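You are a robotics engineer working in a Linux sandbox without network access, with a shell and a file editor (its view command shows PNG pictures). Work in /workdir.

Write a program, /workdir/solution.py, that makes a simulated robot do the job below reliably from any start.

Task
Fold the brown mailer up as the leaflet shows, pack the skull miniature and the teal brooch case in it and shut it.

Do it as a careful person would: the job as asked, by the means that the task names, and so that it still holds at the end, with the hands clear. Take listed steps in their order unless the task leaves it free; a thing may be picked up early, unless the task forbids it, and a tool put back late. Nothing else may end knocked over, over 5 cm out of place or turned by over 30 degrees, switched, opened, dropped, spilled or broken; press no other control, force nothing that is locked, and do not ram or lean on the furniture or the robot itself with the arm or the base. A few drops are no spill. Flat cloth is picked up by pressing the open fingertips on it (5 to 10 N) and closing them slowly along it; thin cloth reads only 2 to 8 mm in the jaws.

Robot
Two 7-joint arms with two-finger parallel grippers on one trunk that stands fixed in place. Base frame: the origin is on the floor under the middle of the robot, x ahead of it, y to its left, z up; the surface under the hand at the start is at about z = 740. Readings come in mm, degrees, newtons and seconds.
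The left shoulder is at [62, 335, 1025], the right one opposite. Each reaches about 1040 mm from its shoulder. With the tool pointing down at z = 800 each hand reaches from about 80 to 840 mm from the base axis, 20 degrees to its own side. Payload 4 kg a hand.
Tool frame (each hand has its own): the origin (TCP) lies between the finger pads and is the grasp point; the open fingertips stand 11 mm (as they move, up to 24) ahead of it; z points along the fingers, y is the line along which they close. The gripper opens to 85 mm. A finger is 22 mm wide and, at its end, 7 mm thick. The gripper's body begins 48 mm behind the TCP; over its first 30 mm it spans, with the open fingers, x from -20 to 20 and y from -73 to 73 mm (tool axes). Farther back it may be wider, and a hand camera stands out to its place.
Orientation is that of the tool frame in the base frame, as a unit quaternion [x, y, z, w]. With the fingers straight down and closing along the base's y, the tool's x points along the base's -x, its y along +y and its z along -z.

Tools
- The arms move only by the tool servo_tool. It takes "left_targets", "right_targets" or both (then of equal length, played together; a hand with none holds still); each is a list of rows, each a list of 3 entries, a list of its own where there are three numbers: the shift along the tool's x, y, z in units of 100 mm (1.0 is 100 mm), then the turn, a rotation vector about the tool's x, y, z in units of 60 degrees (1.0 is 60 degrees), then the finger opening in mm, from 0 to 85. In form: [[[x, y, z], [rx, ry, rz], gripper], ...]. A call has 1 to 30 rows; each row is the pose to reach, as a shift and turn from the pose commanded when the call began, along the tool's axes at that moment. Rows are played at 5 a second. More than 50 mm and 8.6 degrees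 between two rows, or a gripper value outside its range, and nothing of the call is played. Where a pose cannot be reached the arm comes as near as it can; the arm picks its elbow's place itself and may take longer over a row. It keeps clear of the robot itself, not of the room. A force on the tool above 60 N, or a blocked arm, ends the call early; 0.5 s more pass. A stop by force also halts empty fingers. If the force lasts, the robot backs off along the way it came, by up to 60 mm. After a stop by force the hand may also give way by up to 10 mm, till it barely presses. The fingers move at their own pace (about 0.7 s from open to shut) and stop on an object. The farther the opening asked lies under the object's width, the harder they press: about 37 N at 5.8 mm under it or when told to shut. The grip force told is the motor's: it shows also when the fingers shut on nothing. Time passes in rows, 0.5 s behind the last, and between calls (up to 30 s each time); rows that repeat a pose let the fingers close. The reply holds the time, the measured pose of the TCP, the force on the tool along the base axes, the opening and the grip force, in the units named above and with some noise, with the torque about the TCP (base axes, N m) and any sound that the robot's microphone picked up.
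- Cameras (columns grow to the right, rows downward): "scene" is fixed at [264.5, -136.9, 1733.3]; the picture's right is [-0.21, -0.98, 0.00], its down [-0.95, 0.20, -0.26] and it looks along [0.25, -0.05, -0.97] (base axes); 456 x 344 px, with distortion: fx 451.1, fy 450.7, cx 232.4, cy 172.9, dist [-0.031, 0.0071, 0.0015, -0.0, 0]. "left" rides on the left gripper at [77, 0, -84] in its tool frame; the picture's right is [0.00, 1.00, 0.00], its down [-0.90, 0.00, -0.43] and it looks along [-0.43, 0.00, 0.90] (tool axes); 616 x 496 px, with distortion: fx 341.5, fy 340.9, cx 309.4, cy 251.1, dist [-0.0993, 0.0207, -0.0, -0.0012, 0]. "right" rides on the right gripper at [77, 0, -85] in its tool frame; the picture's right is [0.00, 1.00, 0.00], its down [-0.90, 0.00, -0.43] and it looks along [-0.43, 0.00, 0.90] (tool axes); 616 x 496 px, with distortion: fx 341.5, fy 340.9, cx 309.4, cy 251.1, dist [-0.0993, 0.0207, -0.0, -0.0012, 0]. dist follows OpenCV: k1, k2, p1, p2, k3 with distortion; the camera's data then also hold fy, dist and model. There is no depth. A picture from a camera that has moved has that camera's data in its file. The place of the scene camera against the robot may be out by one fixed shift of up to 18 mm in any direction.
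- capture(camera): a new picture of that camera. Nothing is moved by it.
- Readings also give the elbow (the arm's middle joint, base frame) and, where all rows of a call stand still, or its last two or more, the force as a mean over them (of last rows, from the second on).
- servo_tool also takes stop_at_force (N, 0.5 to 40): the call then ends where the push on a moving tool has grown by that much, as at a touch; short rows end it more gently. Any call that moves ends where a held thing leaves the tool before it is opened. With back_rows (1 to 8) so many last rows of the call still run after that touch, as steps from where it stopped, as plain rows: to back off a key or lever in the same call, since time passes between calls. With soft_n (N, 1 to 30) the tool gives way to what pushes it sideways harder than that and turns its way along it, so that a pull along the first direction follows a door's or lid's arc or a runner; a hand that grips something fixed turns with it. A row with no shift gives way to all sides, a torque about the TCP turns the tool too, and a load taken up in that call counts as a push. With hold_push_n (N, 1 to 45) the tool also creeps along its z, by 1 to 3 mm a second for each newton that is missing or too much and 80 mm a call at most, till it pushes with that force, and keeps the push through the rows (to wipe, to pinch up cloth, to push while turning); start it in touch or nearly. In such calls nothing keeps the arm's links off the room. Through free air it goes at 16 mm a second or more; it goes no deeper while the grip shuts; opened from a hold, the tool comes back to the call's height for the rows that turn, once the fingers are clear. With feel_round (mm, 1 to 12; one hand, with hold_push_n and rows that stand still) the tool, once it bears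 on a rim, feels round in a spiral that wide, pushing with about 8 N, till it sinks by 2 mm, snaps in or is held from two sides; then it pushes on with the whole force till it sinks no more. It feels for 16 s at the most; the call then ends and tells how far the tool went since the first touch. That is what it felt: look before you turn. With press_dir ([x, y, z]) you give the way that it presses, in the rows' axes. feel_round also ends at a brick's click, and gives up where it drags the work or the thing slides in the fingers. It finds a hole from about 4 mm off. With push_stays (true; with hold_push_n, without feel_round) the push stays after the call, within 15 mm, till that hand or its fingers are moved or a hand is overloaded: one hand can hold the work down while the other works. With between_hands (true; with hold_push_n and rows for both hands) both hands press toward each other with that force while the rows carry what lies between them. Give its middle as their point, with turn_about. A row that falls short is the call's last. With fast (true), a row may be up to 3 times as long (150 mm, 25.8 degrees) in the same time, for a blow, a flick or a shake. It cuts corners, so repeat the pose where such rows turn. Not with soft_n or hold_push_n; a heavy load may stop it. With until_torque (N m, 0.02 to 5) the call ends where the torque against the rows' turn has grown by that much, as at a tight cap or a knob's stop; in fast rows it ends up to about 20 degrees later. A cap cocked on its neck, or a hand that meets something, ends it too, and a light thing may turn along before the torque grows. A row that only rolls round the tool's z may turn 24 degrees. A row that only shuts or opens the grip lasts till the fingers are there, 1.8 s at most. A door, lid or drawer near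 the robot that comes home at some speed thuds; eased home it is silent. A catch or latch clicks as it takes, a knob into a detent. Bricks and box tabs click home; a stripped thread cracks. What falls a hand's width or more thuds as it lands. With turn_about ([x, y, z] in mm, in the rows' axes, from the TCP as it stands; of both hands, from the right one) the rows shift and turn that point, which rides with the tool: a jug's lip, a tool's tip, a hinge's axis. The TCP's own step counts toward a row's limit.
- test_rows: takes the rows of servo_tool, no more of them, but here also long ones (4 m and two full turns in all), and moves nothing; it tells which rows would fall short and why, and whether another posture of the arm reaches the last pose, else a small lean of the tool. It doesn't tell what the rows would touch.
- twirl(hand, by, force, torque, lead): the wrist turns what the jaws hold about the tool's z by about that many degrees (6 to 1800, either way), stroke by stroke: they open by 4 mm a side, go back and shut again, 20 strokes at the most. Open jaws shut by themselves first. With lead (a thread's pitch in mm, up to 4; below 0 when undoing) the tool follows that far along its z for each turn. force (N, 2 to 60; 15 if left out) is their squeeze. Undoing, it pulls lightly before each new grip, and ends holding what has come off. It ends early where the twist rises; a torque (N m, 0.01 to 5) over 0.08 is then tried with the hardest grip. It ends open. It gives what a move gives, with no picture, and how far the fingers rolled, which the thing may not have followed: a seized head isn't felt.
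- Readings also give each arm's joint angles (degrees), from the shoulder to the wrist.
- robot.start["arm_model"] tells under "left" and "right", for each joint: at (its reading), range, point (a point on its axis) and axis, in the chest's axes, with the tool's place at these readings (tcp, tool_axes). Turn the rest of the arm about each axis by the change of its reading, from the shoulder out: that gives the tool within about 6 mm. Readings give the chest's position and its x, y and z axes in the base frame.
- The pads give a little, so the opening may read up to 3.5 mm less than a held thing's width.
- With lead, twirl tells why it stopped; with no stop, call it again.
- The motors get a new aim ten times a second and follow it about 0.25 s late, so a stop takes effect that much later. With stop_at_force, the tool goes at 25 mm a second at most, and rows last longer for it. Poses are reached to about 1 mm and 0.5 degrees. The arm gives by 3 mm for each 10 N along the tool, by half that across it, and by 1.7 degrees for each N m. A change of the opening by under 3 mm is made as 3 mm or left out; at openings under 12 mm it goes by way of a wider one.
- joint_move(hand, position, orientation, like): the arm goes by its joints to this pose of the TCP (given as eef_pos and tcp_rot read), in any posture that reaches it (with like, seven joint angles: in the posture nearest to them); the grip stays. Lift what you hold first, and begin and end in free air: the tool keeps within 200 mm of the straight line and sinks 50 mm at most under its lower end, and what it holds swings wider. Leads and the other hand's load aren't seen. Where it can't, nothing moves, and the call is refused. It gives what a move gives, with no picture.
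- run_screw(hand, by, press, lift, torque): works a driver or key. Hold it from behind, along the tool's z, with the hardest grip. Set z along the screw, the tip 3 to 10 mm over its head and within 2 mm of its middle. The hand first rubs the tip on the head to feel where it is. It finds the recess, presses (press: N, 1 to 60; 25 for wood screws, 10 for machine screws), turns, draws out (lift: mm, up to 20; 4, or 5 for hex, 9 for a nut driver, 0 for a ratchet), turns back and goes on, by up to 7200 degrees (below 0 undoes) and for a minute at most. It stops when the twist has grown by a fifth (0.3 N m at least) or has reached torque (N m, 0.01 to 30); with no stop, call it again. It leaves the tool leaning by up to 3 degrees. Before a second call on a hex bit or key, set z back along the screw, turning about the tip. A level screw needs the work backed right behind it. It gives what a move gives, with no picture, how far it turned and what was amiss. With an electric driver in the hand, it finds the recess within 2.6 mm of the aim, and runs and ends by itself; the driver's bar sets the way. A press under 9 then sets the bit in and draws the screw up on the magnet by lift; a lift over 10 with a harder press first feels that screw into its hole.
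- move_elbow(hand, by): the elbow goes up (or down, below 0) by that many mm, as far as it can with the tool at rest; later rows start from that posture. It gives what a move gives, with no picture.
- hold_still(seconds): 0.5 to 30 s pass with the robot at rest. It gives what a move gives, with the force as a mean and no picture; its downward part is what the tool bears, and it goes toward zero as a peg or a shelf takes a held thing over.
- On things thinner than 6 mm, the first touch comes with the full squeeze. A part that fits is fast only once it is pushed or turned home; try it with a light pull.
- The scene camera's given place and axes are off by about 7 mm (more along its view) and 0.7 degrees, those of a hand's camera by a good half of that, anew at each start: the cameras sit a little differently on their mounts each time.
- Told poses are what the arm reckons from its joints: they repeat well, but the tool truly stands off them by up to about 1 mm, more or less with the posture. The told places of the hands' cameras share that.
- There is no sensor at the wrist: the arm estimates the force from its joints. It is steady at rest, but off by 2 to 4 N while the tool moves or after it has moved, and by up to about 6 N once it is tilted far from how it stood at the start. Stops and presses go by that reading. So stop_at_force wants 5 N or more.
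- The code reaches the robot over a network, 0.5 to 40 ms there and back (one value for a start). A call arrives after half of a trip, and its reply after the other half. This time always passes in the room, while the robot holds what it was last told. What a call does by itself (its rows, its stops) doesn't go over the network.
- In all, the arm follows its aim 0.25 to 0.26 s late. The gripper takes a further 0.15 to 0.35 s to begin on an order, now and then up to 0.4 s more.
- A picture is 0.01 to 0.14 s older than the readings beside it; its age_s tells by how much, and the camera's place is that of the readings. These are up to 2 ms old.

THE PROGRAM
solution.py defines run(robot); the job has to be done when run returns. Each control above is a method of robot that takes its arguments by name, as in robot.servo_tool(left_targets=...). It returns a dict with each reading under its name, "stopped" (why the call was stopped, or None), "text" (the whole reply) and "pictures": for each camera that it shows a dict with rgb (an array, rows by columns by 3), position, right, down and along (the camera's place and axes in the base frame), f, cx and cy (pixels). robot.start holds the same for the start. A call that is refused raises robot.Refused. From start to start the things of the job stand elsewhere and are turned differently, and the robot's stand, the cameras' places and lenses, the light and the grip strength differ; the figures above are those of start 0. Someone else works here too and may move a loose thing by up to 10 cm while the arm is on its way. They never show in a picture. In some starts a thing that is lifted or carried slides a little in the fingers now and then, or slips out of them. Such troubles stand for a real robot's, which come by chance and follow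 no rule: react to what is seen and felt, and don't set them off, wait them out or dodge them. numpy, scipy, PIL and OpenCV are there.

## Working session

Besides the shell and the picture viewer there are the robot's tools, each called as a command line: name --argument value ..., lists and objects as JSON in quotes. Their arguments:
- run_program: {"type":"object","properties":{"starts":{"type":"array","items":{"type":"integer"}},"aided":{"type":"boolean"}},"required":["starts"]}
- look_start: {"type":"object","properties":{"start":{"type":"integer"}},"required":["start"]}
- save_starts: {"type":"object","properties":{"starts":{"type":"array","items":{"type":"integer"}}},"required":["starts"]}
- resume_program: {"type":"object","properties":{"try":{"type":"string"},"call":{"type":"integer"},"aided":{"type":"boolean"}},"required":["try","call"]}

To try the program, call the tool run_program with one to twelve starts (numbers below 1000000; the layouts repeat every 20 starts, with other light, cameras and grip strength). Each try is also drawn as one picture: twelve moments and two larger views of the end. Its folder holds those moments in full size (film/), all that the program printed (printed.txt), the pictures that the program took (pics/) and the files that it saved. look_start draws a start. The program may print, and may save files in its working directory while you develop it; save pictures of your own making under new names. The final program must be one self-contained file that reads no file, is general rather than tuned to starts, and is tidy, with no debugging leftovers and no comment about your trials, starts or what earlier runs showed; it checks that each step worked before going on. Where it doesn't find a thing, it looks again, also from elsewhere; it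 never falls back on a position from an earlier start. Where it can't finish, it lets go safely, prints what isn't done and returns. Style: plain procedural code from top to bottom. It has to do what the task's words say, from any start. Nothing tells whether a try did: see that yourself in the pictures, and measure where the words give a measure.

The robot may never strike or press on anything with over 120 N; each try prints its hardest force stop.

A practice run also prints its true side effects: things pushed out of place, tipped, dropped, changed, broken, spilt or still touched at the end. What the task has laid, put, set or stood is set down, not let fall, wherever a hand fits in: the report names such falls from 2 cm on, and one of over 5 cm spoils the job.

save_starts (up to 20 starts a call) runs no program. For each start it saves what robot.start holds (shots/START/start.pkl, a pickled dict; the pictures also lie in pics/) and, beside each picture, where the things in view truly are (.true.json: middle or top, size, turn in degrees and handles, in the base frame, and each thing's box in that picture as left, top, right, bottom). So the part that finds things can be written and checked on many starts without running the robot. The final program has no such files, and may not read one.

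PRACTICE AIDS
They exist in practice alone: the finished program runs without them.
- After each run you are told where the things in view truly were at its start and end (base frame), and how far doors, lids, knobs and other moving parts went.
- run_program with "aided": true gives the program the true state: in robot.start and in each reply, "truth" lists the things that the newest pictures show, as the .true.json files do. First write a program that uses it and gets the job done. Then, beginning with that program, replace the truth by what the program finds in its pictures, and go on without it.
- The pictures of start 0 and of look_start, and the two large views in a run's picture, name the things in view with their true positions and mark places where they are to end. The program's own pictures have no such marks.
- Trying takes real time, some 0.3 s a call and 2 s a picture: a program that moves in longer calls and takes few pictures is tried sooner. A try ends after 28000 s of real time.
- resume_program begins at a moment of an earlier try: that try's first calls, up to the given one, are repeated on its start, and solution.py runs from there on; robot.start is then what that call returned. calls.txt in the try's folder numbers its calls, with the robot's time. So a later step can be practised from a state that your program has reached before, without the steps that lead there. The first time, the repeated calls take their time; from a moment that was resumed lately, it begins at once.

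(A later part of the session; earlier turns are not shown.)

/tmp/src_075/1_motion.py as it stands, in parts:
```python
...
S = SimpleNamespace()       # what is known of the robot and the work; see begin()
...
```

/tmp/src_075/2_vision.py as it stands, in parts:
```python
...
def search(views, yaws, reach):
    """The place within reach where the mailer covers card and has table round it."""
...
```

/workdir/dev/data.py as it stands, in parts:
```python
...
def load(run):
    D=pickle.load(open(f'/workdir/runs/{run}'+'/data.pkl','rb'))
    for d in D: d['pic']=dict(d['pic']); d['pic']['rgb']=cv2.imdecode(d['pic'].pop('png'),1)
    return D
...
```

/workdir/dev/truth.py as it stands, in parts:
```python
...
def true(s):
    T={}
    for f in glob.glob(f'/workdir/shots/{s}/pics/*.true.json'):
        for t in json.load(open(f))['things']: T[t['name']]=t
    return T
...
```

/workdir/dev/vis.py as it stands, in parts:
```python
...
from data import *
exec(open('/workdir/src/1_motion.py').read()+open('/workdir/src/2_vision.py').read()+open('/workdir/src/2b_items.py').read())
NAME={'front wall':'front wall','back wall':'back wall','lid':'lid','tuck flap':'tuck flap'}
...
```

View /workdir/view/s.png

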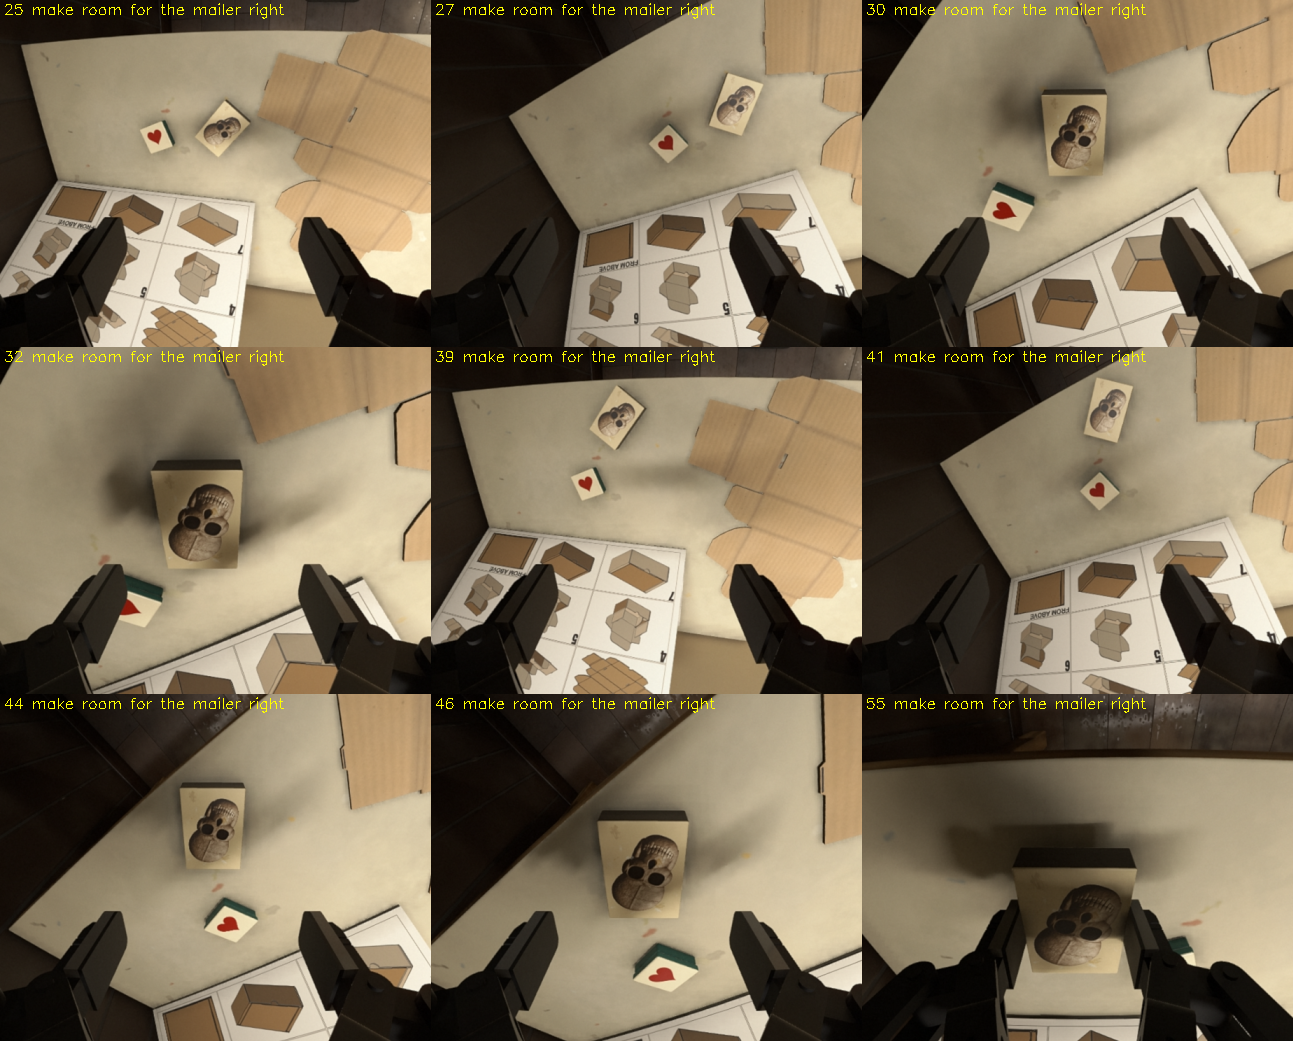

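View /workdir/runs/076_start30916/film.png

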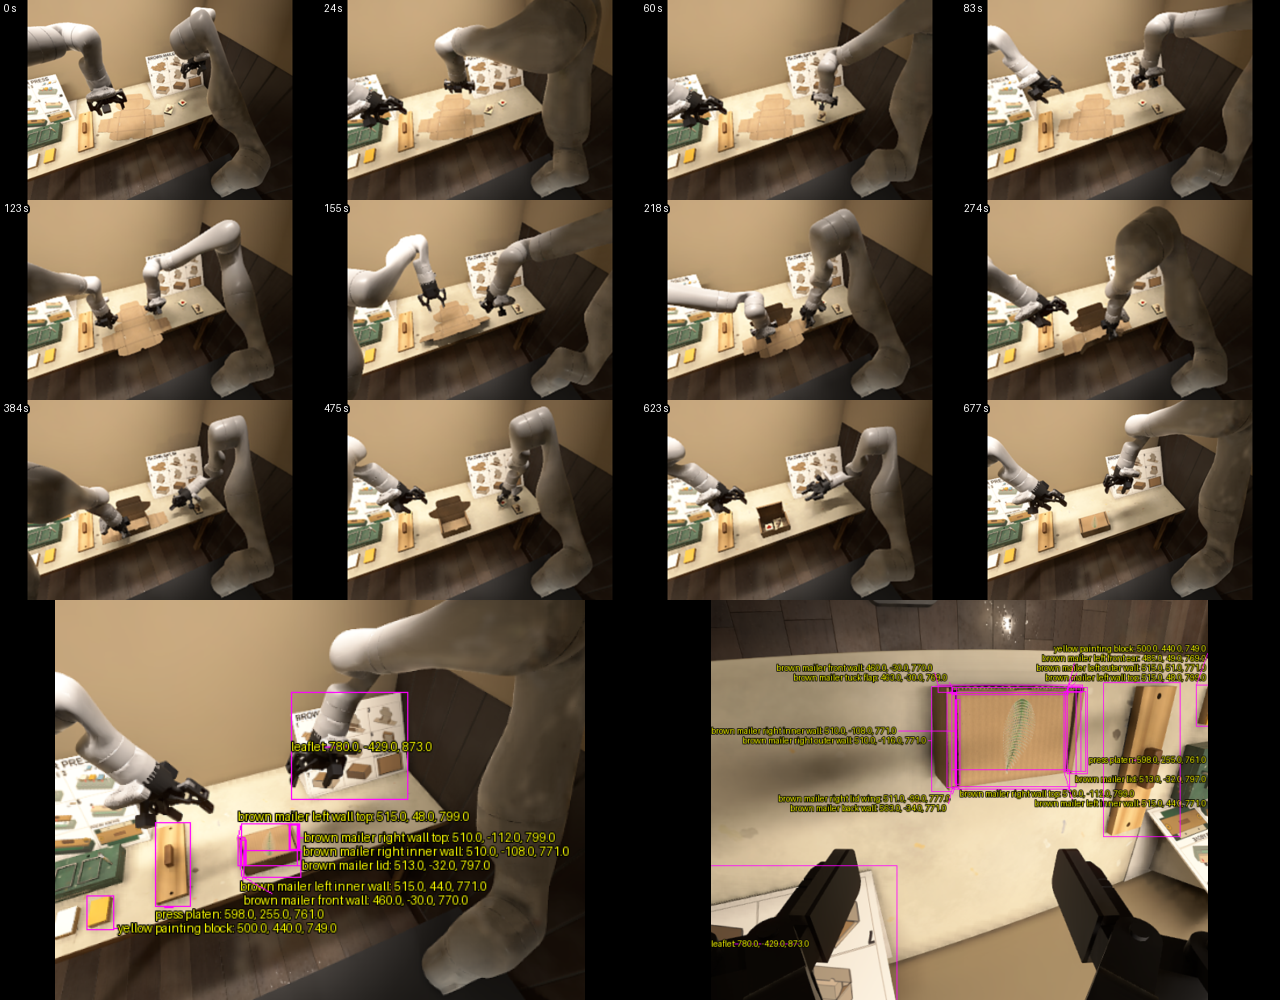

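```bash
cd /workdir; cat dev/hook.py | head -120; cat dev/r.sh; cat > /tmp/el.py <<'E'
import pickle,numpy as np,sys,importlib.util
np.set_printoptions(precision=1,suppress=True,linewidth=200)
sys.path.insert(0,'/workdir')
src=''.join(open('/workdir/src/'+f).read() for f in ('1_motion.py','2_vision.py','2b_items.py','3_steps.py','4_job.py'))
G={}; exec(src,G); S=G['S']
run=sys.argv[1]
st=pickle.load(open(f'/workdir/runs/{run}/state_23.pkl','rb'))
print(type(st), list(st)[:40] if isinstance(st,dict) else '')
E
python /tmp/el.py 076_start30916
```

```text
# ======== development hook
import pickle, os, sys, time, traceback
np.set_printoptions(precision=1, suppress=True, linewidth=200)
class Proxy:
    def __init__(s, robot): s.robot=robot; s.start=robot.start; s.Refused=robot.Refused; s.n=0; s.truth={}
    def __getattr__(s, name):
        f=getattr(s.robot,name)
        def call(**kw):
            try: r=f(**kw)
            except s.Refused as e: log('  REFUSED',name,e); raise
            s.n+=1
            if 'truth' in r:
                t=r['truth']; t=t['things'] if isinstance(t,dict) else t
                if name=='capture': s.truth={x['name'].replace('brown mailer ',''):x for x in t}; TRUE.update(s.truth)
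            ex=[l for l in r['text'].split('\n') if not l.startswith(('t:','left_','right_','chest','head pan','stops so far','left joints allow','right joints allow')) and 'changed by as much' not in l and ('held thing' not in l or 'pack' in TAG[0] or 'room' in TAG[0]) and l.strip()]
            if 'stop_at_force' in kw: ex=[l for l in ex if not l.startswith('stopped')]
            if ex and name!='capture': log('  !',s.n,[l[:150] for l in ex])
            if name!='capture': CALLS.append((s.n,TAG[0],name,kw,{k:v for k,v in r.items() if k not in('pictures','truth')}))
            if name=='capture':
                h=kw['camera']
                DATA.append(dict(n=s.n,tag=TAG[0],h=h,pic=r['pictures'][h],truth=s.truth,place=S.place.copy(),angles=dict(S.angles),mount=dict(S.mount),tints=[*S.tints[h]],
                    tcp={k:(S.reply[k+'_eef_pos'],S.reply[k+'_tcp_rot'],S.reply[k+'_opening']) for k in SIDE}))
            return r
        return call
CALLS=[]; DATA=[]; TAG=['']; TRUE={}
def log(*a):
    with open('log.txt','a') as f: print(*a,file=f)
SH=lambda n:''.join(w[0] for w in n.split()).upper()
def dump():
    for d in DATA:
        if 'rgb' in d['pic']:
            d['pic']=dict(d['pic']); d['pic']['png']=cv2.imencode('.png',d['pic'].pop('rgb'))[1]
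    pickle.dump(CALLS,open('calls.pkl','wb')); pickle.dump(DATA,open('data.pkl','wb'))
T0=time.time()
_attempt,_inspect,_find_item,_run,_fit,_measure,_pick=attempt,inspect,find_item,run,fit_outline,measure_table,pick_up
class Done(BaseException): pass
def attempt(what,step,arguments,tries):
    TAG[0]=name=[w for w,s,a,_ in STEPS if s is step and a==arguments][0]
    if name==STOP: raise Done()
    pickle.dump({k:v for k,v in vars(S).items() if k not in('robot','reply')},open(f'state_{S.robot.n}.pkl','wb'))
    log('==',name,'call',S.robot.n,'t',S.reply['t'],'clock',round(time.time()-T0))
    def logged(*a):
        try: ok=step(*a)
        except Trouble as e: log('  TROUBLE',S.robot.n,e); raise
        if not ok: log('  FAILED',S.robot.n); print('check failed:',name)
        return ok
    return _attempt(what,logged,arguments,tries)
AG=[]
def fit_outline(*a,**k):
    r=_fit(*a,**k); AG.append(int(r[1])); return r
def terr():
    m=TRUE.get('brown mailer'); return '' if m is None else wrap(S.place-(*m['centre'][:2],m['yaw']))
def inspect(hands,*creases):
    TRUE.clear(); AG.clear(); r=_inspect(hands,*creases); A={k.replace('lid wing','wing'):v['now'] for k,v in TRUE.items() if 'now' in v}
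    log('   ',S.robot.n,S.place,terr(),AG,' '.join(f"{SH(k)}={S.angles[k]:.0f}/{A.get(k,np.nan):.0f}" for k in creases)); return r
def measure_table(views):
    _measure(views); log('   ',S.place,terr(),AG,'edge',S.edge,'lane',S.lane)
_match=match_item; SC=[]
def match_item(view,name,middle,yaw,reach,step,*a):
    r=_match(view,name,middle,yaw,reach,step,*a)
    if step<1: SC.append(r[0])
    return r
def find_item(views,name,middle,reach,*a,**k):
    SC.clear(); p=_find_item(views,name,middle,reach,*a,**k); t=S.robot.truth.get(name)
    e='' if t is None else (t['centre'],t['yaw']) if p is None else np.r_[p[:2]-t['centre'][:2],wrap(p[2]-t['yaw'],90)]
    log('     ',S.robot.n,name[:5],reach,np.reshape(SC,(len(views),-1)).max(1).round(2).tolist().__repr__() if 0 else ' '.join(f'{x:.2f}' for x in np.reshape(SC,(len(views),-1)).max(1)),p,e); return p
def pick_up(*a):
    r=_pick(*a); log('      picked',S.robot.n,r,S.reply['right_opening']); return r
_settle=settle
def settle(name,place,height):
    t,m=S.robot.truth.get(name),S.robot.truth.get('brown mailer')
    if t and m: log('      lies',S.robot.n,(np.array(t['centre'])-m['centre'])@turn(UP,m['yaw']),'seen',(place[:2]-S.place[:2])@S.axes[:2,:2],'yaw',wrap(t['yaw']-m['yaw'],90))
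    return _settle(name,place,height)
_set=set_down
def set_down(name,pose,gap):
    S.robot.capture(camera='right'); t=S.robot.truth.get(name); p,R,_=measured('right')
    if t: log('      in hand',S.robot.n,R.T@(np.array(t['centre'])-p),'tilt',t.get('tilt'),'yaw',t['yaw'])
    _set(name,pose,gap)
STOP=None; RESUME=None; AFTER=''
def run(robot):
    global begin,STEPS
    robot=Proxy(robot)
    if RESUME:
        def begin(robot):
            S.clicked=set(); S.lost_at=np.zeros(2); S.pushing=dict.fromkeys(SIDE,False); vars(S).update(pickle.load(open(RESUME[0],'rb'))); S.robot=robot; S.reply=robot.start
            for h in SIDE:
                if step_count(S.aim[h],measured(h),8,5)>1: S.aim[h]=(*measured(h)[:2],min(85,S.reply[h+'_opening']))
            exec(AFTER)
        STEPS=STEPS[[w for w,*_ in STEPS].index(RESUME[1]):]
    try: _run(robot)
    except Done: pass
    except Exception: print(TAG[0],traceback.format_exc()[-900:])
    log('end t',S.reply['t'],'clock',round(time.time()-T0)); dump()
#!/bin/sh
# r.sh run call step stop [expfile] [python line]
cd /workdir
dev/build.sh dev "RESUME=('/workdir/runs/$1/state_$2.pkl','$3'); STOP='$4'"
[ -n "$5" ] && cat dev/$5 >> solution.py
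printf '%s\n' "$6" >> solution.py
python -m py_compile solution.py
<class 'dict'> ['clicks', 'chest', 'arms', 'aim', 'pushing', 'holder', 'mount', 'tints', 'table', 'headroom', 'edge', 'lane', 'angles', 'clicked', 'items', 'packed', 'lost_at', 'place', 'origin', 'axes']
```

```bash
cd /workdir; cat >> /tmp/el.py <<'E'
st=pickle.load(open(f'/workdir/runs/{run}/state_67.pkl','rb')); vars(S).update(st)
from scipy.spatial.transform import Rotation
C=pickle.load(open(f'runs/{run}/calls.pkl','rb')); R={n:r for n,_,_,_,r in C}
def pose(n): return np.array(R[n]['right_eef_pos']),Rotation.from_quat(R[n]['right_tcp_rot']).as_matrix(),0
arm=S.arms['right']; print(arm['range'])
for a,b in ((40,42),(42,45),(45,48),(50,51)):
    q=np.array(R[a]['right_joint angles'])
    for p in G['steps_between'](pose(a),pose(b),10):
        q,e=G['inverse'](arm,p,q)
    print(a,b,'pred',q,e,'real',np.array(R[b]['right_joint angles']),R[b]['right_elbow'])
for q in G['postures']('right',pose(51)): print(q, G['forward'](arm,q)[3][3])
print()
for q in G['postures']('right',pose(50)): print(q, G['forward'](arm,q)[3][3])
E
python /tmp/el.py 076_start30916
```

```text
<class 'dict'> ['clicks', 'chest', 'arms', 'aim', 'pushing', 'holder', 'mount', 'tints', 'table', 'headroom', 'edge', 'lane', 'angles', 'clicked', 'items', 'packed', 'lost_at', 'place', 'origin', 'axes']
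[[-175.  175.]
 [-126.  126.]
 [-175.  175.]
 [   2.  145.]
 [-175.  175.]
 [-117.  117.]
 [-175.  175.]]
40 42 pred [ -7.5  24.  -17.1 115.6  24.   36.8 115.4] [ 227.4 -357.7 1410. ] real [-22.5  28.2 -38.1 115.1  38.9  41.9 101.4] [238.1, -410.9, 1397.1]
42 45 pred [-16.3  34.5 -30.1 119.   48.7  32.6  91.7] [ 284.5 -402.2 1373.5] real [-16.4  34.5 -30.2 118.9  48.6  32.8  91.7] [285.1, -402.2, 1373.0]
45 48 pred [-11.   39.2 -22.8 120.9  57.   25.7  83.7] [ 317.9 -386.1 1352.7] real [-11.   39.1 -22.8 120.8  56.8  25.7  83.8] [318.2, -386.0, 1352.9]
50 51 pred [-48.2  43.  -43.4 115.6  56.2  31.9 145.6] [ 243.8 -546.1 1335.7] real [-53.4  47.8 -53.2 115.3  64.6  39.  138.7] [237.1, -581.9, 1310.8]
[-49.   43.7 -45.  115.5  57.5  32.9 144.5] [ 242.9 -551.6 1332.4]
[ -49.    43.7  -45.   115.6 -122.3  -32.9  -35.8] [ 243.  -551.5 1332.4]
[-39.7  38.4 -30.  115.9  40.5  24.6 159.4] [ 255.1 -500.2 1356.7]
[ -39.7   38.4  -30.   115.9 -138.9  -24.9  -21.2] [ 255.4 -500.  1356.6]
[-29.4  35.4 -15.  116.2  18.5  20.3 179.8] [ 268.3 -453.9 1368.9]
[ -29.2   35.1  -15.   116.5 -160.3  -20.4   -1.7] [ 267.2 -452.2 1370.2]
[ -18.7   34.1   -0.   116.7   -7.3   19.5 -155.9] [ 281.8 -410.8 1373.3]
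[-18.4  34.   -0.  116.9 172.9 -19.4  23.7] [ 281.7 -409.5 1373.6]
[  -8.    34.5   15.   117.1  -30.    22.2 -134.3] [ 296.4 -368.8 1370.9]
[ -7.8  34.5  15.  117.  149.9 -22.2  45.5] [ 296.7 -368.1 1370.8]
[   2.6   36.5   30.   117.5  -47.3   27.6 -118.5] [ 312.9 -324.7 1361.3]
[  2.6  36.5  30.  117.5 133.  -27.5  61.2] [ 313.  -324.6 1361.2]
[  12.3   40.5   45.   117.9  -59.7   35.5 -107.4] [ 332.1 -278.  1341.7]
[ 12.3  40.7  45.  117.8 120.  -35.7  72.8] [ 332.9 -277.8 1341. ]

[-25.7  42.2 -45.  119.6  65.1  40.2  77.5] [ 308.8 -457.8 1339.4]
[ -25.6   42.2  -45.   119.6 -114.9  -40.2 -102.6] [ 308.6 -457.2 1339.8]
[-16.2  37.  -30.  119.9  54.2  31.1  86.9] [ 298.9 -405.8 1363. ]
[ -16.    37.   -30.   119.9 -125.7  -31.1  -93.3] [ 299.1 -405.2 1363. ]
[ -5.7  34.  -15.  120.4  40.1  24.5  99.9] [ 292.  -358.7 1374.9]
[  -5.5   34.   -15.   120.3 -140.1  -24.5  -80.1] [ 292.1 -358.  1374.8]
[  5.3  32.7  -0.  120.7  20.4  20.4 118.6] [ 287.1 -314.1 1378.8]
[   5.4   32.7    0.   120.7 -159.3  -20.4  -61.8] [ 286.7 -313.8 1379.1]
[ 16.3  33.   15.  121.3  -3.7  18.8 141.8] [ 282.7 -270.5 1377. ]
[ 16.4  33.1  15.  121.1 176.1 -19.3 -38.1] [ 283.3 -270.  1376.6]
[ 26.9  35.1  30.  121.5 -28.2  21.7 165.6] [ 280.8 -224.7 1367.4]
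[ 27.1  35.   30.  121.4 152.2 -21.6 -14.8] [ 280.3 -224.2 1367.6]
[  36.6   38.9   45.   122.1  -47.8   27.9 -175.2] [ 279.1 -176.3 1349.8]
[ 36.9  39.2  45.  121.8 132.8 -27.9   3.8] [ 279.6 -174.  1348.3]
```

```bash
cd /workdir; python - <<'E'
import pickle,glob,numpy as np,re
np.set_printoptions(precision=1,suppress=True,linewidth=200)
rows=[]
for f in sorted(glob.glob('runs/0[5-7]*_start*/calls.pkl')):
    try: C=pickle.load(open(f,'rb'))
    except Exception: continue
    if len(C)<100: continue
    e=[(r['right_elbow'][1],n,tag,r['right_eef_pos']) for n,tag,name,kw,r in C]
    m=min(e)
    log=open(f.replace('calls.pkl','log.txt')).read()
    lane=re.search(r'lane (\S+)',log)
    st=int(f.split('start')[1].split('/')[0])
    print(f.split('/')[1],st%20,'lane',lane and lane.group(1),m, 'LEANT' if 'leant' in log else '')
E
```

```text
050_start0 0 lane 18.0 (-472.0, 127, 'fold the back wall', [457.1, -184.7, 999.0]) 
050_start12 12 lane 70.0 (-428.9, 1, 'find the mailer', [463.5, -284.6, 1037.2]) 
050_start2 2 lane 80 (-421.0, 125, 'fold the front wall', [444.2, -204.1, 990.5]) 
050_start5 5 lane 66.0 (-473.9, 13, 'find the mailer', [450.3, -259.9, 989.7]) 
051_start0 0 lane 18.0 (-476.1, 124, 'fold the front wall', [439.9, -248.3, 990.2]) 
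051_start12 12 lane 70.0 (-428.9, 1, 'find the mailer', [463.5, -284.5, 1037.2]) LEANT
051_start5 5 lane 66.0 (-473.9, 13, 'find the mailer', [450.4, -259.4, 989.7]) 
051_start7 7 lane 80 (-437.9, 24, 'make room for the mailer', [532.1, -88.0, 1008.1]) 
058_start41 1 lane 18.0 (-473.0, 76, 'fold the back wall', [457.7, -186.6, 999.7]) 
058_start43 3 lane 18.0 (-475.0, 74, 'fold the back wall', [457.3, -188.2, 998.5]) 
058_start44 4 lane 66.0 (-466.1, 13, 'find the mailer', [473.6, -252.1, 989.5]) 
058_start46 6 lane -34.0 (-500.1, 86, 'fold the back wall', [504.5, -271.8, 999.6]) 
058_start48 8 lane 66.0 (-427.9, 1, 'find the mailer', [467.2, -278.0, 1024.6]) 
058_start50 10 lane 66.0 (-481.1, 85, 'fold the back wall', [428.6, -122.3, 999.4]) 
058_start52 12 lane 66.0 (-443.0, 24, 'make room for the mailer', [532.5, -91.9, 1008.6]) 
058_start54 14 lane -34.0 (-525.2, 117, 'fold the back wall', [478.6, -256.2, 998.9]) 
060_start41 1 lane 18.0 (-472.0, 74, 'fold the back wall', [501.7, -218.4, 999.6]) 
060_start44 4 lane 70.0 (-466.1, 13, 'find the mailer', [474.2, -252.1, 989.9]) 
060_start48 8 lane 66.0 (-429.9, 119, 'fold the front wall', [437.2, -180.6, 990.3]) 
060_start49 9 lane 80 (-425.2, 1, 'find the mailer', [468.1, -274.2, 1063.1]) 
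060_start53 13 lane 66.0 (-417.1, 98, 'fold the front wall', [431.3, -157.5, 989.6]) 
060_start54 14 lane -34.0 (-464.0, 327, 'shut the lid', [501.3, -216.6, 904.3]) 
060_start56 16 lane -34.0 (-521.0, 40, 'make room for the mailer', [484.5, -464.5, 775.1]) 
060_start57 17 lane 66.0 (-437.1, 12, 'find the mailer', [517.8, -266.5, 1016.4]) 
062_start49 9 lane None (-292.9, 162, 'pack the skull miniature', [588.4, -376.3, 1029.7]) 
063_start49 9 lane None (-340.1, 90, 'bend the flaps of the lid', [606.3, -133.5, 886.4]) 
065_start60 0 lane 14.0 (-401.8, 41, 'make room for the mailer', [579.2, -331.9, 797.0]) 
065_start62 2 lane 80 (-433.0, 110, 'fold the front wall', [442.9, -185.2, 990.4]) 
065_start65 5 lane 66.0 (-471.0, 13, 'find the mailer', [533.7, -273.9, 989.9]) 
065_start67 7 lane 80 (-422.1, 117, 'fold the front wall', [437.7, -167.6, 990.2]) 
065_start71 11 lane 66.0 (-485.9, 13, 'find the mailer', [450.5, -259.2, 989.3]) 
065_start75 15 lane 66.0 (-442.0, 24, 'make room for the mailer', [532.7, -92.5, 1008.6]) 
065_start78 18 lane 70.0 (-428.9, 1, 'find the mailer', [459.9, -289.3, 1048.3]) 
065_start79 19 lane 70.0 (-420.0, 107, 'fold the front wall', [429.9, -152.8, 990.6]) 
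076_start30916 16 lane -34.0 (-583.1, 56, 'make room for the mailer', [484.1, -458.8, 768.1]) LEANT
076_start32100 0 lane 18.0 (-472.1, 122, 'fold the front wall', [436.0, -246.1, 989.7]) 
076_start33202 2 lane 80 (-411.9, 111, 'fold the front wall', [421.6, -136.6, 990.6]) 
076_start34308 8 lane 66.0 (-436.1, 120, 'fold the front wall', [427.1, -173.0, 990.0]) 
076_start35411 11 lane 66.0 (-457.9, 1, 'find the mailer', [559.6, -308.4, 980.3]) 
076_start36513 13 lane 66.0 (-482.0, 1, 'find the mailer', [539.1, -320.9, 983.7]) 
076_start37615 15 lane 70.0 (-429.1, 1, 'find the mailer', [460.0, -288.6, 1047.3]) 
076_start38717 17 lane 66.0 (-462.1, 1, 'find the mailer', [527.2, -311.1, 979.6]) 
076_start39819 19 lane 66.0 (-434.9, 112, 'fold the front wall', [428.3, -171.9, 990.4]) 
076_start43 3 lane 18.0 (-468.0, 114, 'fold the front wall', [436.7, -244.6, 989.9]) 
```

```bash
cd /workdir; grep -l "leant" runs/*/log.txt | while read f; do echo $f; grep -m2 "leant" $f | cut -c1-200; done; grep -n "def measure_table" -A32 src/2_vision.py
```

```text
runs/043_start15/log.txt
  ! 232 ['the right upper arm leant on something, up to 37 N', 'stops so far: 1', 'stopped in row 9 (right hand): the arm was blocked (upper arm on something outside); the commanded pose is now the me
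the right upper arm leant on something, up to 37 N
runs/045_start12/log.txt
  ! 12 ['the right upper arm leant on something, up to 63 N', 'hardest press of base, trunk or arm so far: 63 N', 'stops so far: 1', 'stopped (right hand): the arm was blocked (upper arm on something 
the right upper arm leant on something, up to 63 N
runs/045_start15/log.txt
  ! 12 ['the right upper arm leant on something, up to 66 N', 'hardest press of base, trunk or arm so far: 66 N', 'stops so far: 1', 'stopped (right hand): the arm was blocked (upper arm on something 
the right upper arm leant on something, up to 66 N
runs/051_start12/log.txt
  ! 187 ['the right wrist leant on something, up to 37 N']
runs/076_start30916/log.txt
  ! 51 ['the right upper arm leant on something, up to 58 N', 'hardest press of base, trunk or arm so far: 40 N', 'stopped in row 6 (right hand): the arm was blocked (upper arm on something outside); 
239:def measure_table(views):
240-    """Find the table's front edge, and a lane for the work that is clear of what stands to the left."""
241-    points, bare = map_points(4), free_table([view for view in views if view.position[0] > 520])
242-    x, y = points[:, 0, 0], points[0, :, 1]
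243-    blank = fill(bare.shape, [(placed(S.place, rim.corners)[:, :2] - MAP_FROM)[:, ::-1] / 4
244-                              for rim in panel_rims({}).values()])
245-    blank = cv2.dilate(blank, np.ones((5, 5))) > 0
246-    beside = ~blank & (np.abs(y - S.place[1]) < 300)
247-    share = (bare * beside).sum(1) / beside.sum(1)
248-    S.edge = x[np.argmax(share > 0.5 * share.max())] - 2
249-    taken = 1 - (bare | blank)[(x > S.edge + 20) & (x < S.edge + 300)].mean(0)
250-    S.lane = min(80, y[np.argmax((taken > 0.4) & (y > S.place[1]) | (y > 400))] - 250)
```

```bash
cd /workdir; python - <<'E'
import pickle,numpy as np
np.set_printoptions(precision=1,suppress=True,linewidth=200)
for run,ns in (('043_start15',(231,232)),('045_start12',(11,12)),('045_start15',(11,12)),('051_start12',(186,187))):
    C=pickle.load(open(f'runs/{run}/calls.pkl','rb'))
    for n,tag,name,kw,r in C:
        if n in ns: print(run,n,tag,name[:5],np.array(r['right_eef_pos']),'elbow',np.array(r['right_elbow']),np.array(r['right_joint angles']))
E
for s in 0 1 2 3 4 5 6 7 8 9 10 11 12 13 14 15 16 17 18 19; do python - <<E
import json,glob
f=glob.glob('/workdir/shots/$s/*scene*.true.json')+glob.glob('/workdir/shots/$s/pics/*scene*.true.json')
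T=json.load(open(f[0])); T=T['things'] if isinstance(T,dict) else T
print($s,[(t['name'][:8],t.get('centre'),t.get('yaw')) for t in T if t['name'] in('leaflet','skull miniature','teal brooch case','brown mailer','press platen')])
E
done
```

```text
0 [('brown ma', [529.0, -17.0, 741.0], -72.0), ('skull mi', [589.0, -281.0, 748.0], -102.0), ('teal bro', [492.0, -378.0, 748.0], -57.0), ('leaflet', [758.0, -356.0, 873.0], -90.0)]
1 [('brown ma', [624.0, -6.0, 741.0], -90.0), ('skull mi', [575.0, -276.0, 748.0], 144.0), ('teal bro', [537.0, -388.0, 748.0], -15.0), ('leaflet', [788.0, -354.0, 873.0], -88.0)]
2 [('brown ma', [530.0, 126.0, 741.0], -93.0), ('skull mi', [478.0, -167.0, 748.0], -86.0), ('teal bro', [535.0, -252.0, 748.0], -50.0)]
3 [('brown ma', [565.0, 19.0, 741.0], -81.0), ('skull mi', [563.0, -308.0, 748.0], -136.0), ('teal bro', [471.0, -172.0, 748.0], 39.0), ('press pl', [598.0, 305.0, 761.0], 0.0)]
4 [('brown ma', [514.0, 47.0, 741.0], -98.0), ('skull mi', [503.0, -239.0, 748.0], 139.0), ('teal bro', [616.0, -188.0, 748.0], -43.0), ('leaflet', [788.0, -297.0, 873.0], -90.0)]
5 [('brown ma', [527.0, 42.0, 741.0], -57.0), ('skull mi', [568.0, -224.0, 748.0], -106.0), ('teal bro', [479.0, -192.0, 748.0], 63.0)]
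6 [('brown ma', [514.0, -21.0, 741.0], -78.0), ('skull mi', [500.0, -289.0, 748.0], 171.0), ('teal bro', [468.0, -408.0, 748.0], 24.0), ('leaflet', [721.0, -416.0, 873.0], -96.0)]
7 [('brown ma', [597.0, 99.0, 741.0], -94.0), ('skull mi', [571.0, -261.0, 748.0], 143.0), ('teal bro', [553.0, -165.0, 748.0], 123.0), ('press pl', [598.0, 405.0, 761.0], 0.0), ('leaflet', [771.0, -253.0, 873.0], -97.0)]
8 [('brown ma', [519.0, 53.0, 741.0], -72.0), ('skull mi', [582.0, -351.0, 748.0], -111.0), ('teal bro', [615.0, -234.0, 748.0], -103.0)]
9 [('brown ma', [534.0, 51.0, 741.0], -64.0), ('skull mi', [509.0, -217.0, 748.0], -139.0), ('teal bro', [616.0, -231.0, 748.0], 44.0), ('press pl', [598.0, 405.0, 761.0], 0.0)]
10 [('brown ma', [625.0, 102.0, 741.0], -50.0), ('skull mi', [593.0, -342.0, 748.0], 26.0), ('teal bro', [493.0, -152.0, 748.0], -137.0), ('press pl', [598.0, 355.0, 761.0], 0.0)]
11 [('brown ma', [534.0, 82.0, 741.0], -112.0), ('skull mi', [486.0, -250.0, 748.0], -107.0), ('teal bro', [557.0, -138.0, 748.0], 98.0), ('press pl', [598.0, 355.0, 761.0], 0.0)]
12 [('brown ma', [593.0, 97.0, 741.0], 153.0), ('skull mi', [555.0, -234.0, 748.0], -17.0), ('teal bro', [462.0, -343.0, 748.0], -7.0), ('press pl', [598.0, 355.0, 761.0], 0.0)]
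13 [('brown ma', [561.0, 29.0, 741.0], -60.0), ('skull mi', [514.0, -322.0, 748.0], -105.0), ('teal bro', [615.0, -260.0, 748.0], 86.0), ('leaflet', [802.0, -325.0, 873.0], -90.0)]
14 [('brown ma', [579.0, -43.0, 741.0], -56.0), ('skull mi', [511.0, -284.0, 748.0], 176.0), ('teal bro', [633.0, -298.0, 748.0], 124.0), ('press pl', [598.0, 255.0, 761.0], 0.0)]
15 [('brown ma', [591.0, 65.0, 741.0], -80.0), ('skull mi', [518.0, -284.0, 748.0], -144.0), ('teal bro', [501.0, -114.0, 748.0], -95.0), ('press pl', [598.0, 355.0, 761.0], 0.0), ('leaflet', [802.0, -325.0, 873.0], -90.0)]
16 [('brown ma', [546.0, -17.0, 741.0], -106.0), ('skull mi', [556.0, -278.0, 748.0], -129.0), ('teal bro', [574.0, -388.0, 748.0], 111.0)]
17 [('brown ma', [524.0, 87.0, 741.0], -83.0), ('skull mi', [491.0, -180.0, 748.0], -111.0), ('teal bro', [635.0, -248.0, 748.0], -77.0), ('leaflet', [802.0, -325.0, 873.0], -90.0)]
18 [('brown ma', [589.0, 18.0, 741.0], -86.0), ('skull mi', [520.0, -220.0, 748.0], -165.0), ('teal bro', [613.0, -260.0, 748.0], 87.0), ('leaflet', [802.0, -325.0, 873.0], -90.0)]
19 [('brown ma', [501.0, 57.0, 741.0], -88.0), ('skull mi', [529.0, -359.0, 748.0], -44.0), ('teal bro', [606.0, -151.0, 748.0], -180.0), ('press pl', [598.0, 355.0, 761.0], 0.0)]Traceback (most recent call last):
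  File "<stdin>", line 4, in <module>
FileNotFoundError: [Errno 2] No such file or directory: 'runs/043_start15/calls.pkl'
```

```bash
cd /workdir; ls runs/043_start15 runs/045_start12; grep -n -B1 -A1 "leant" runs/045_start12/log.txt | head; sed -n 10,14p runs/045_start12/calls.txt | cut -c1-400; ls runs/045_start12/pics | head -30; python - <<'E'
import pickle,numpy as np
np.set_printoptions(precision=1,suppress=True,linewidth=200)
for run,ns in (('051_start12',(185,186,187)),):
    C=pickle.load(open(f'runs/{run}/calls.pkl','rb'))
    for n,tag,name,kw,r in C:
        if n in ns: print(run,n,tag,name[:5],np.array(r['right_eef_pos']),'elbow',np.array(r['right_elbow']),np.array(r['right_joint angles']))
E
```

```text
runs/043_start15:
calls.txt
data.pkl
film
film.png
log.txt
pics
printed.txt
solution.py
state_0.pkl
state_114.pkl
state_147.pkl
state_180.pkl
state_194.pkl
state_209.pkl
state_223.pkl
state_30.pkl
state_58.pkl
state_83.pkl

runs/045_start12:
calls.pkl
calls.txt
data.pkl
film
film.png
log.txt
pics
printed.txt
solution.py
state_0.pkl
1-== cal call 0 t 0.0 clock 0
2:  ! 12 ['the right upper arm leant on something, up to 63 N', 'hardest press of base, trunk or arm so far: 63 N', 'stops so far: 1', 'stopped (right hand): the arm was blocked (upper arm on something outside); the commanded pose is now the measured one']
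3-t: 21.8
--
19-right_elbow: [183.2, -487.0, 1396.1]
20:the right upper arm leant on something, up to 63 N
21-chest position: [0.1, -0.1, 1024.9]
10 11.7 s capture
11 13.6 s servo_tool
12 21.8 s joint_move
000_left.json
000_left.png
000_right.json
000_right.png
000_scene.json
000_scene.png
002_left.json
002_left.png
004_left.json
004_left.png
007_left.json
007_left.png
009_left.json
009_left.png
012_left.json
012_left.png
051_start12 185 fold the right ears joint [ 407.5   31.4 1123.4] elbow [ 163.9 -254.2 1424.9] [ 39.1  17.4  30.9  98.6 113.9 -80.1  16.2]
051_start12 186 fold the right ears servo [ 599.7 -122.1  887.6] elbow [ 410.8 -268.9 1249.1] [ 10.8  57.4  29.6  75.9 106.9 -93.1  42.5]
051_start12 187 fold the right ears servo [619.5 -51.6 777.5] elbow [ 444.  -236.9 1170.1] [ 14.5  69.4  24.7  69.9 100.8 -83.9  43.6]
```

```bash
cd /workdir; sed -n 1,30p runs/045_start12/log.txt | cut -c1-200; grep -A22 "leant" runs/045_start15/log.txt | grep -E "right_(elbow|eef|joint)"; grep -A22 "leant" runs/043_start15/log.txt | grep -E "right_(elbow|eef|joint)"; python - <<'E'
import pickle,glob,numpy as np,re
np.set_printoptions(precision=1,suppress=True,linewidth=200)
import sys
src=open('/workdir/src/1_motion.py').read(); G={}; exec(src,G); S=G['S']
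for f in sorted(glob.glob('runs/0[67]*_start*/calls.pkl')):
    C=pickle.load(open(f,'rb'))
    if len(C)<100: continue
    log=open(f.replace('calls.pkl','log.txt')).read()
    lane=re.search(r'lane (\S+)',log)
    if not lane: continue
    e=sorted((r['right_elbow'][1],n,tag[:14],r['right_elbow']) for n,tag,name,kw,r in C if n>13)
    st=int(f.split('start')[1].split('/')[0])
    print(f.split('/')[1],st%20,'lane',lane.group(1),e[0], 'first',C[0][4]['right_elbow'])
E
```

```text
== cal call 0 t 0.0 clock 0
  ! 12 ['the right upper arm leant on something, up to 63 N', 'hardest press of base, trunk or arm so far: 63 N', 'stops so far: 1', 'stopped (right hand): the arm was blocked (upper arm on something 
t: 21.8
left_eef_pos: [476.1, 239.7, 1001.6]
left_tcp_rot: [0.991, 0.006, 0.042, 0.129]
left_contact_force: [1.1, 1.3, 1.1]
left_ft_torque: [-0.29, 0.29, 0.18]
left_opening: 85.0
left_finger_force: 0.0
left_joint angles: [7.4, 14.3, 7.4, 100.7, -19.0, 61.3, 7.7]
left_elbow: [164.9, 321.9, 1432.0]
right_eef_pos: [461.6, -127.7, 1042.8]
right_tcp_rot: [0.671, 0.662, 0.276, -0.187]
right_contact_force: [-0.7, -0.4, -0.3]
right_ft_torque: [0.12, -0.25, -0.01]
right_opening: 85.0
right_finger_force: 0.1
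right_joint angles: [-49.1, 29.0, -73.2, 105.3, -8.4, 45.6, 77.2]
right_elbow: [183.2, -487.0, 1396.1]
the right upper arm leant on something, up to 63 N
chest position: [0.1, -0.1, 1024.9]
chest axes: [[1.0, 0.0, 0.0], [0.0, 1.0, 0.0], [0.0, 0.0, 1.0]]
hardest press of base, trunk or arm so far: 63 N
stops so far: 1
stopped (right hand): the arm was blocked (upper arm on something outside); the commanded pose is now the measured one
right_eef_pos: [480.7, -133.0, 1041.9]
right_joint angles: [-41.8, 32.9, -63.5, 97.2, -12.4, 54.9, 140.4]
right_elbow: [221.0, -485.9, 1380.9]
right_eef_pos: [467.0, -122.8, 890.8]
right_joint angles: [-32.0, 46.7, -71.1, 112.3, 42.5, 37.5, 122.4]
right_elbow: [310.9, -497.9, 1318.0]
060_start41 1 lane 18.0 (-472.0, 74, 'fold the back ', [224.1, -472.0, 1385.2]) first [181.0, -252.2, 1419.9]
060_start44 4 lane 70.0 (-418.9, 97, 'fold the back ', [228.9, -418.9, 1399.8]) first [244.2, -454.1, 1382.9]
060_start48 8 lane 66.0 (-429.9, 119, 'fold the front', [264.9, -429.9, 1377.9]) first [201.0, -427.9, 1408.9]
060_start49 9 lane 80 (-424.8, 119, 'fold the front', [276.0, -424.8, 1373.0]) first [194.9, -425.2, 1412.0]
060_start53 13 lane 66.0 (-417.1, 98, 'fold the front', [272.9, -417.1, 1377.1]) first [216.9, -249.0, 1407.0]
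060_start54 14 lane -34.0 (-464.0, 327, 'shut the lid', [390.9, -464.0, 1248.1]) first [161.0, -256.2, 1427.0]
060_start56 16 lane -34.0 (-521.0, 40, 'make room for ', [263.1, -521.0, 1340.1]) first [307.0, -319.2, 1365.1]
060_start57 17 lane 66.0 (-424.0, 109, 'fold the front', [275.0, -424.0, 1374.1]) first [259.1, -435.9, 1380.0]
065_start60 0 lane 14.0 (-401.8, 41, 'make room for ', [331.0, -401.8, 1338.0]) first [292.0, -175.8, 1340.0]
065_start62 2 lane 80 (-433.0, 110, 'fold the front', [262.1, -433.0, 1379.0]) first [265.8, -367.0, 1389.9]
065_start65 5 lane 66.0 (-418.0, 142, 'fold the front', [275.9, -418.0, 1375.0]) first [316.1, -468.9, 1328.1]
065_start67 7 lane 80 (-422.1, 117, 'fold the front', [269.9, -422.1, 1378.0]) first [257.0, -419.0, 1385.9]
065_start71 11 lane 66.0 (-420.1, 118, 'fold the front', [277.0, -420.1, 1373.9]) first [239.0, -481.9, 1374.2]
065_start75 15 lane 66.0 (-442.0, 24, 'make room for ', [334.9, -442.0, 1324.1]) first [245.0, -438.1, 1387.0]
065_start78 18 lane 70.0 (-420.1, 108, 'fold the front', [280.1, -420.1, 1372.1]) first [183.9, -428.9, 1415.1]
065_start79 19 lane 70.0 (-420.0, 107, 'fold the front', [278.9, -420.0, 1373.0]) first [248.8, -395.9, 1395.1]
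076_start30916 16 lane -34.0 (-583.1, 56, 'make room for ', [254.2, -583.1, 1298.9]) first [337.1, -231.9, 1326.0]
076_start32100 0 lane 18.0 (-472.1, 122, 'fold the front', [236.9, -472.1, 1379.2]) first [230.1, -238.1, 1398.9]
076_start33202 2 lane 80 (-411.9, 111, 'fold the front', [282.1, -411.9, 1373.0]) first [272.0, -385.9, 1383.9]
076_start34308 8 lane 66.0 (-436.1, 120, 'fold the front', [269.8, -436.1, 1373.9]) first [279.1, -247.0, 1374.2]
076_start35411 11 lane 66.0 (-434.9, 119, 'fold the front', [268.9, -434.9, 1375.1]) first [289.9, -457.9, 1353.2]
076_start36513 13 lane 66.0 (-421.1, 103, 'fold the front', [275.0, -421.1, 1374.9]) first [275.1, -482.0, 1353.0]
076_start37615 15 lane 70.0 (-428.8, 122, 'fold the front', [269.1, -428.8, 1376.0]) first [185.0, -429.1, 1414.1]
076_start38717 17 lane 66.0 (-421.1, 109, 'fold the front', [273.1, -421.1, 1376.1]) first [263.1, -462.1, 1368.9]
076_start39819 19 lane 66.0 (-434.9, 112, 'fold the front', [269.0, -434.9, 1375.2]) first [265.9, -434.1, 1377.1]
076_start43 3 lane 18.0 (-468.0, 114, 'fold the front', [230.9, -468.0, 1384.0]) first [273.1, -168.2, 1348.8]
```

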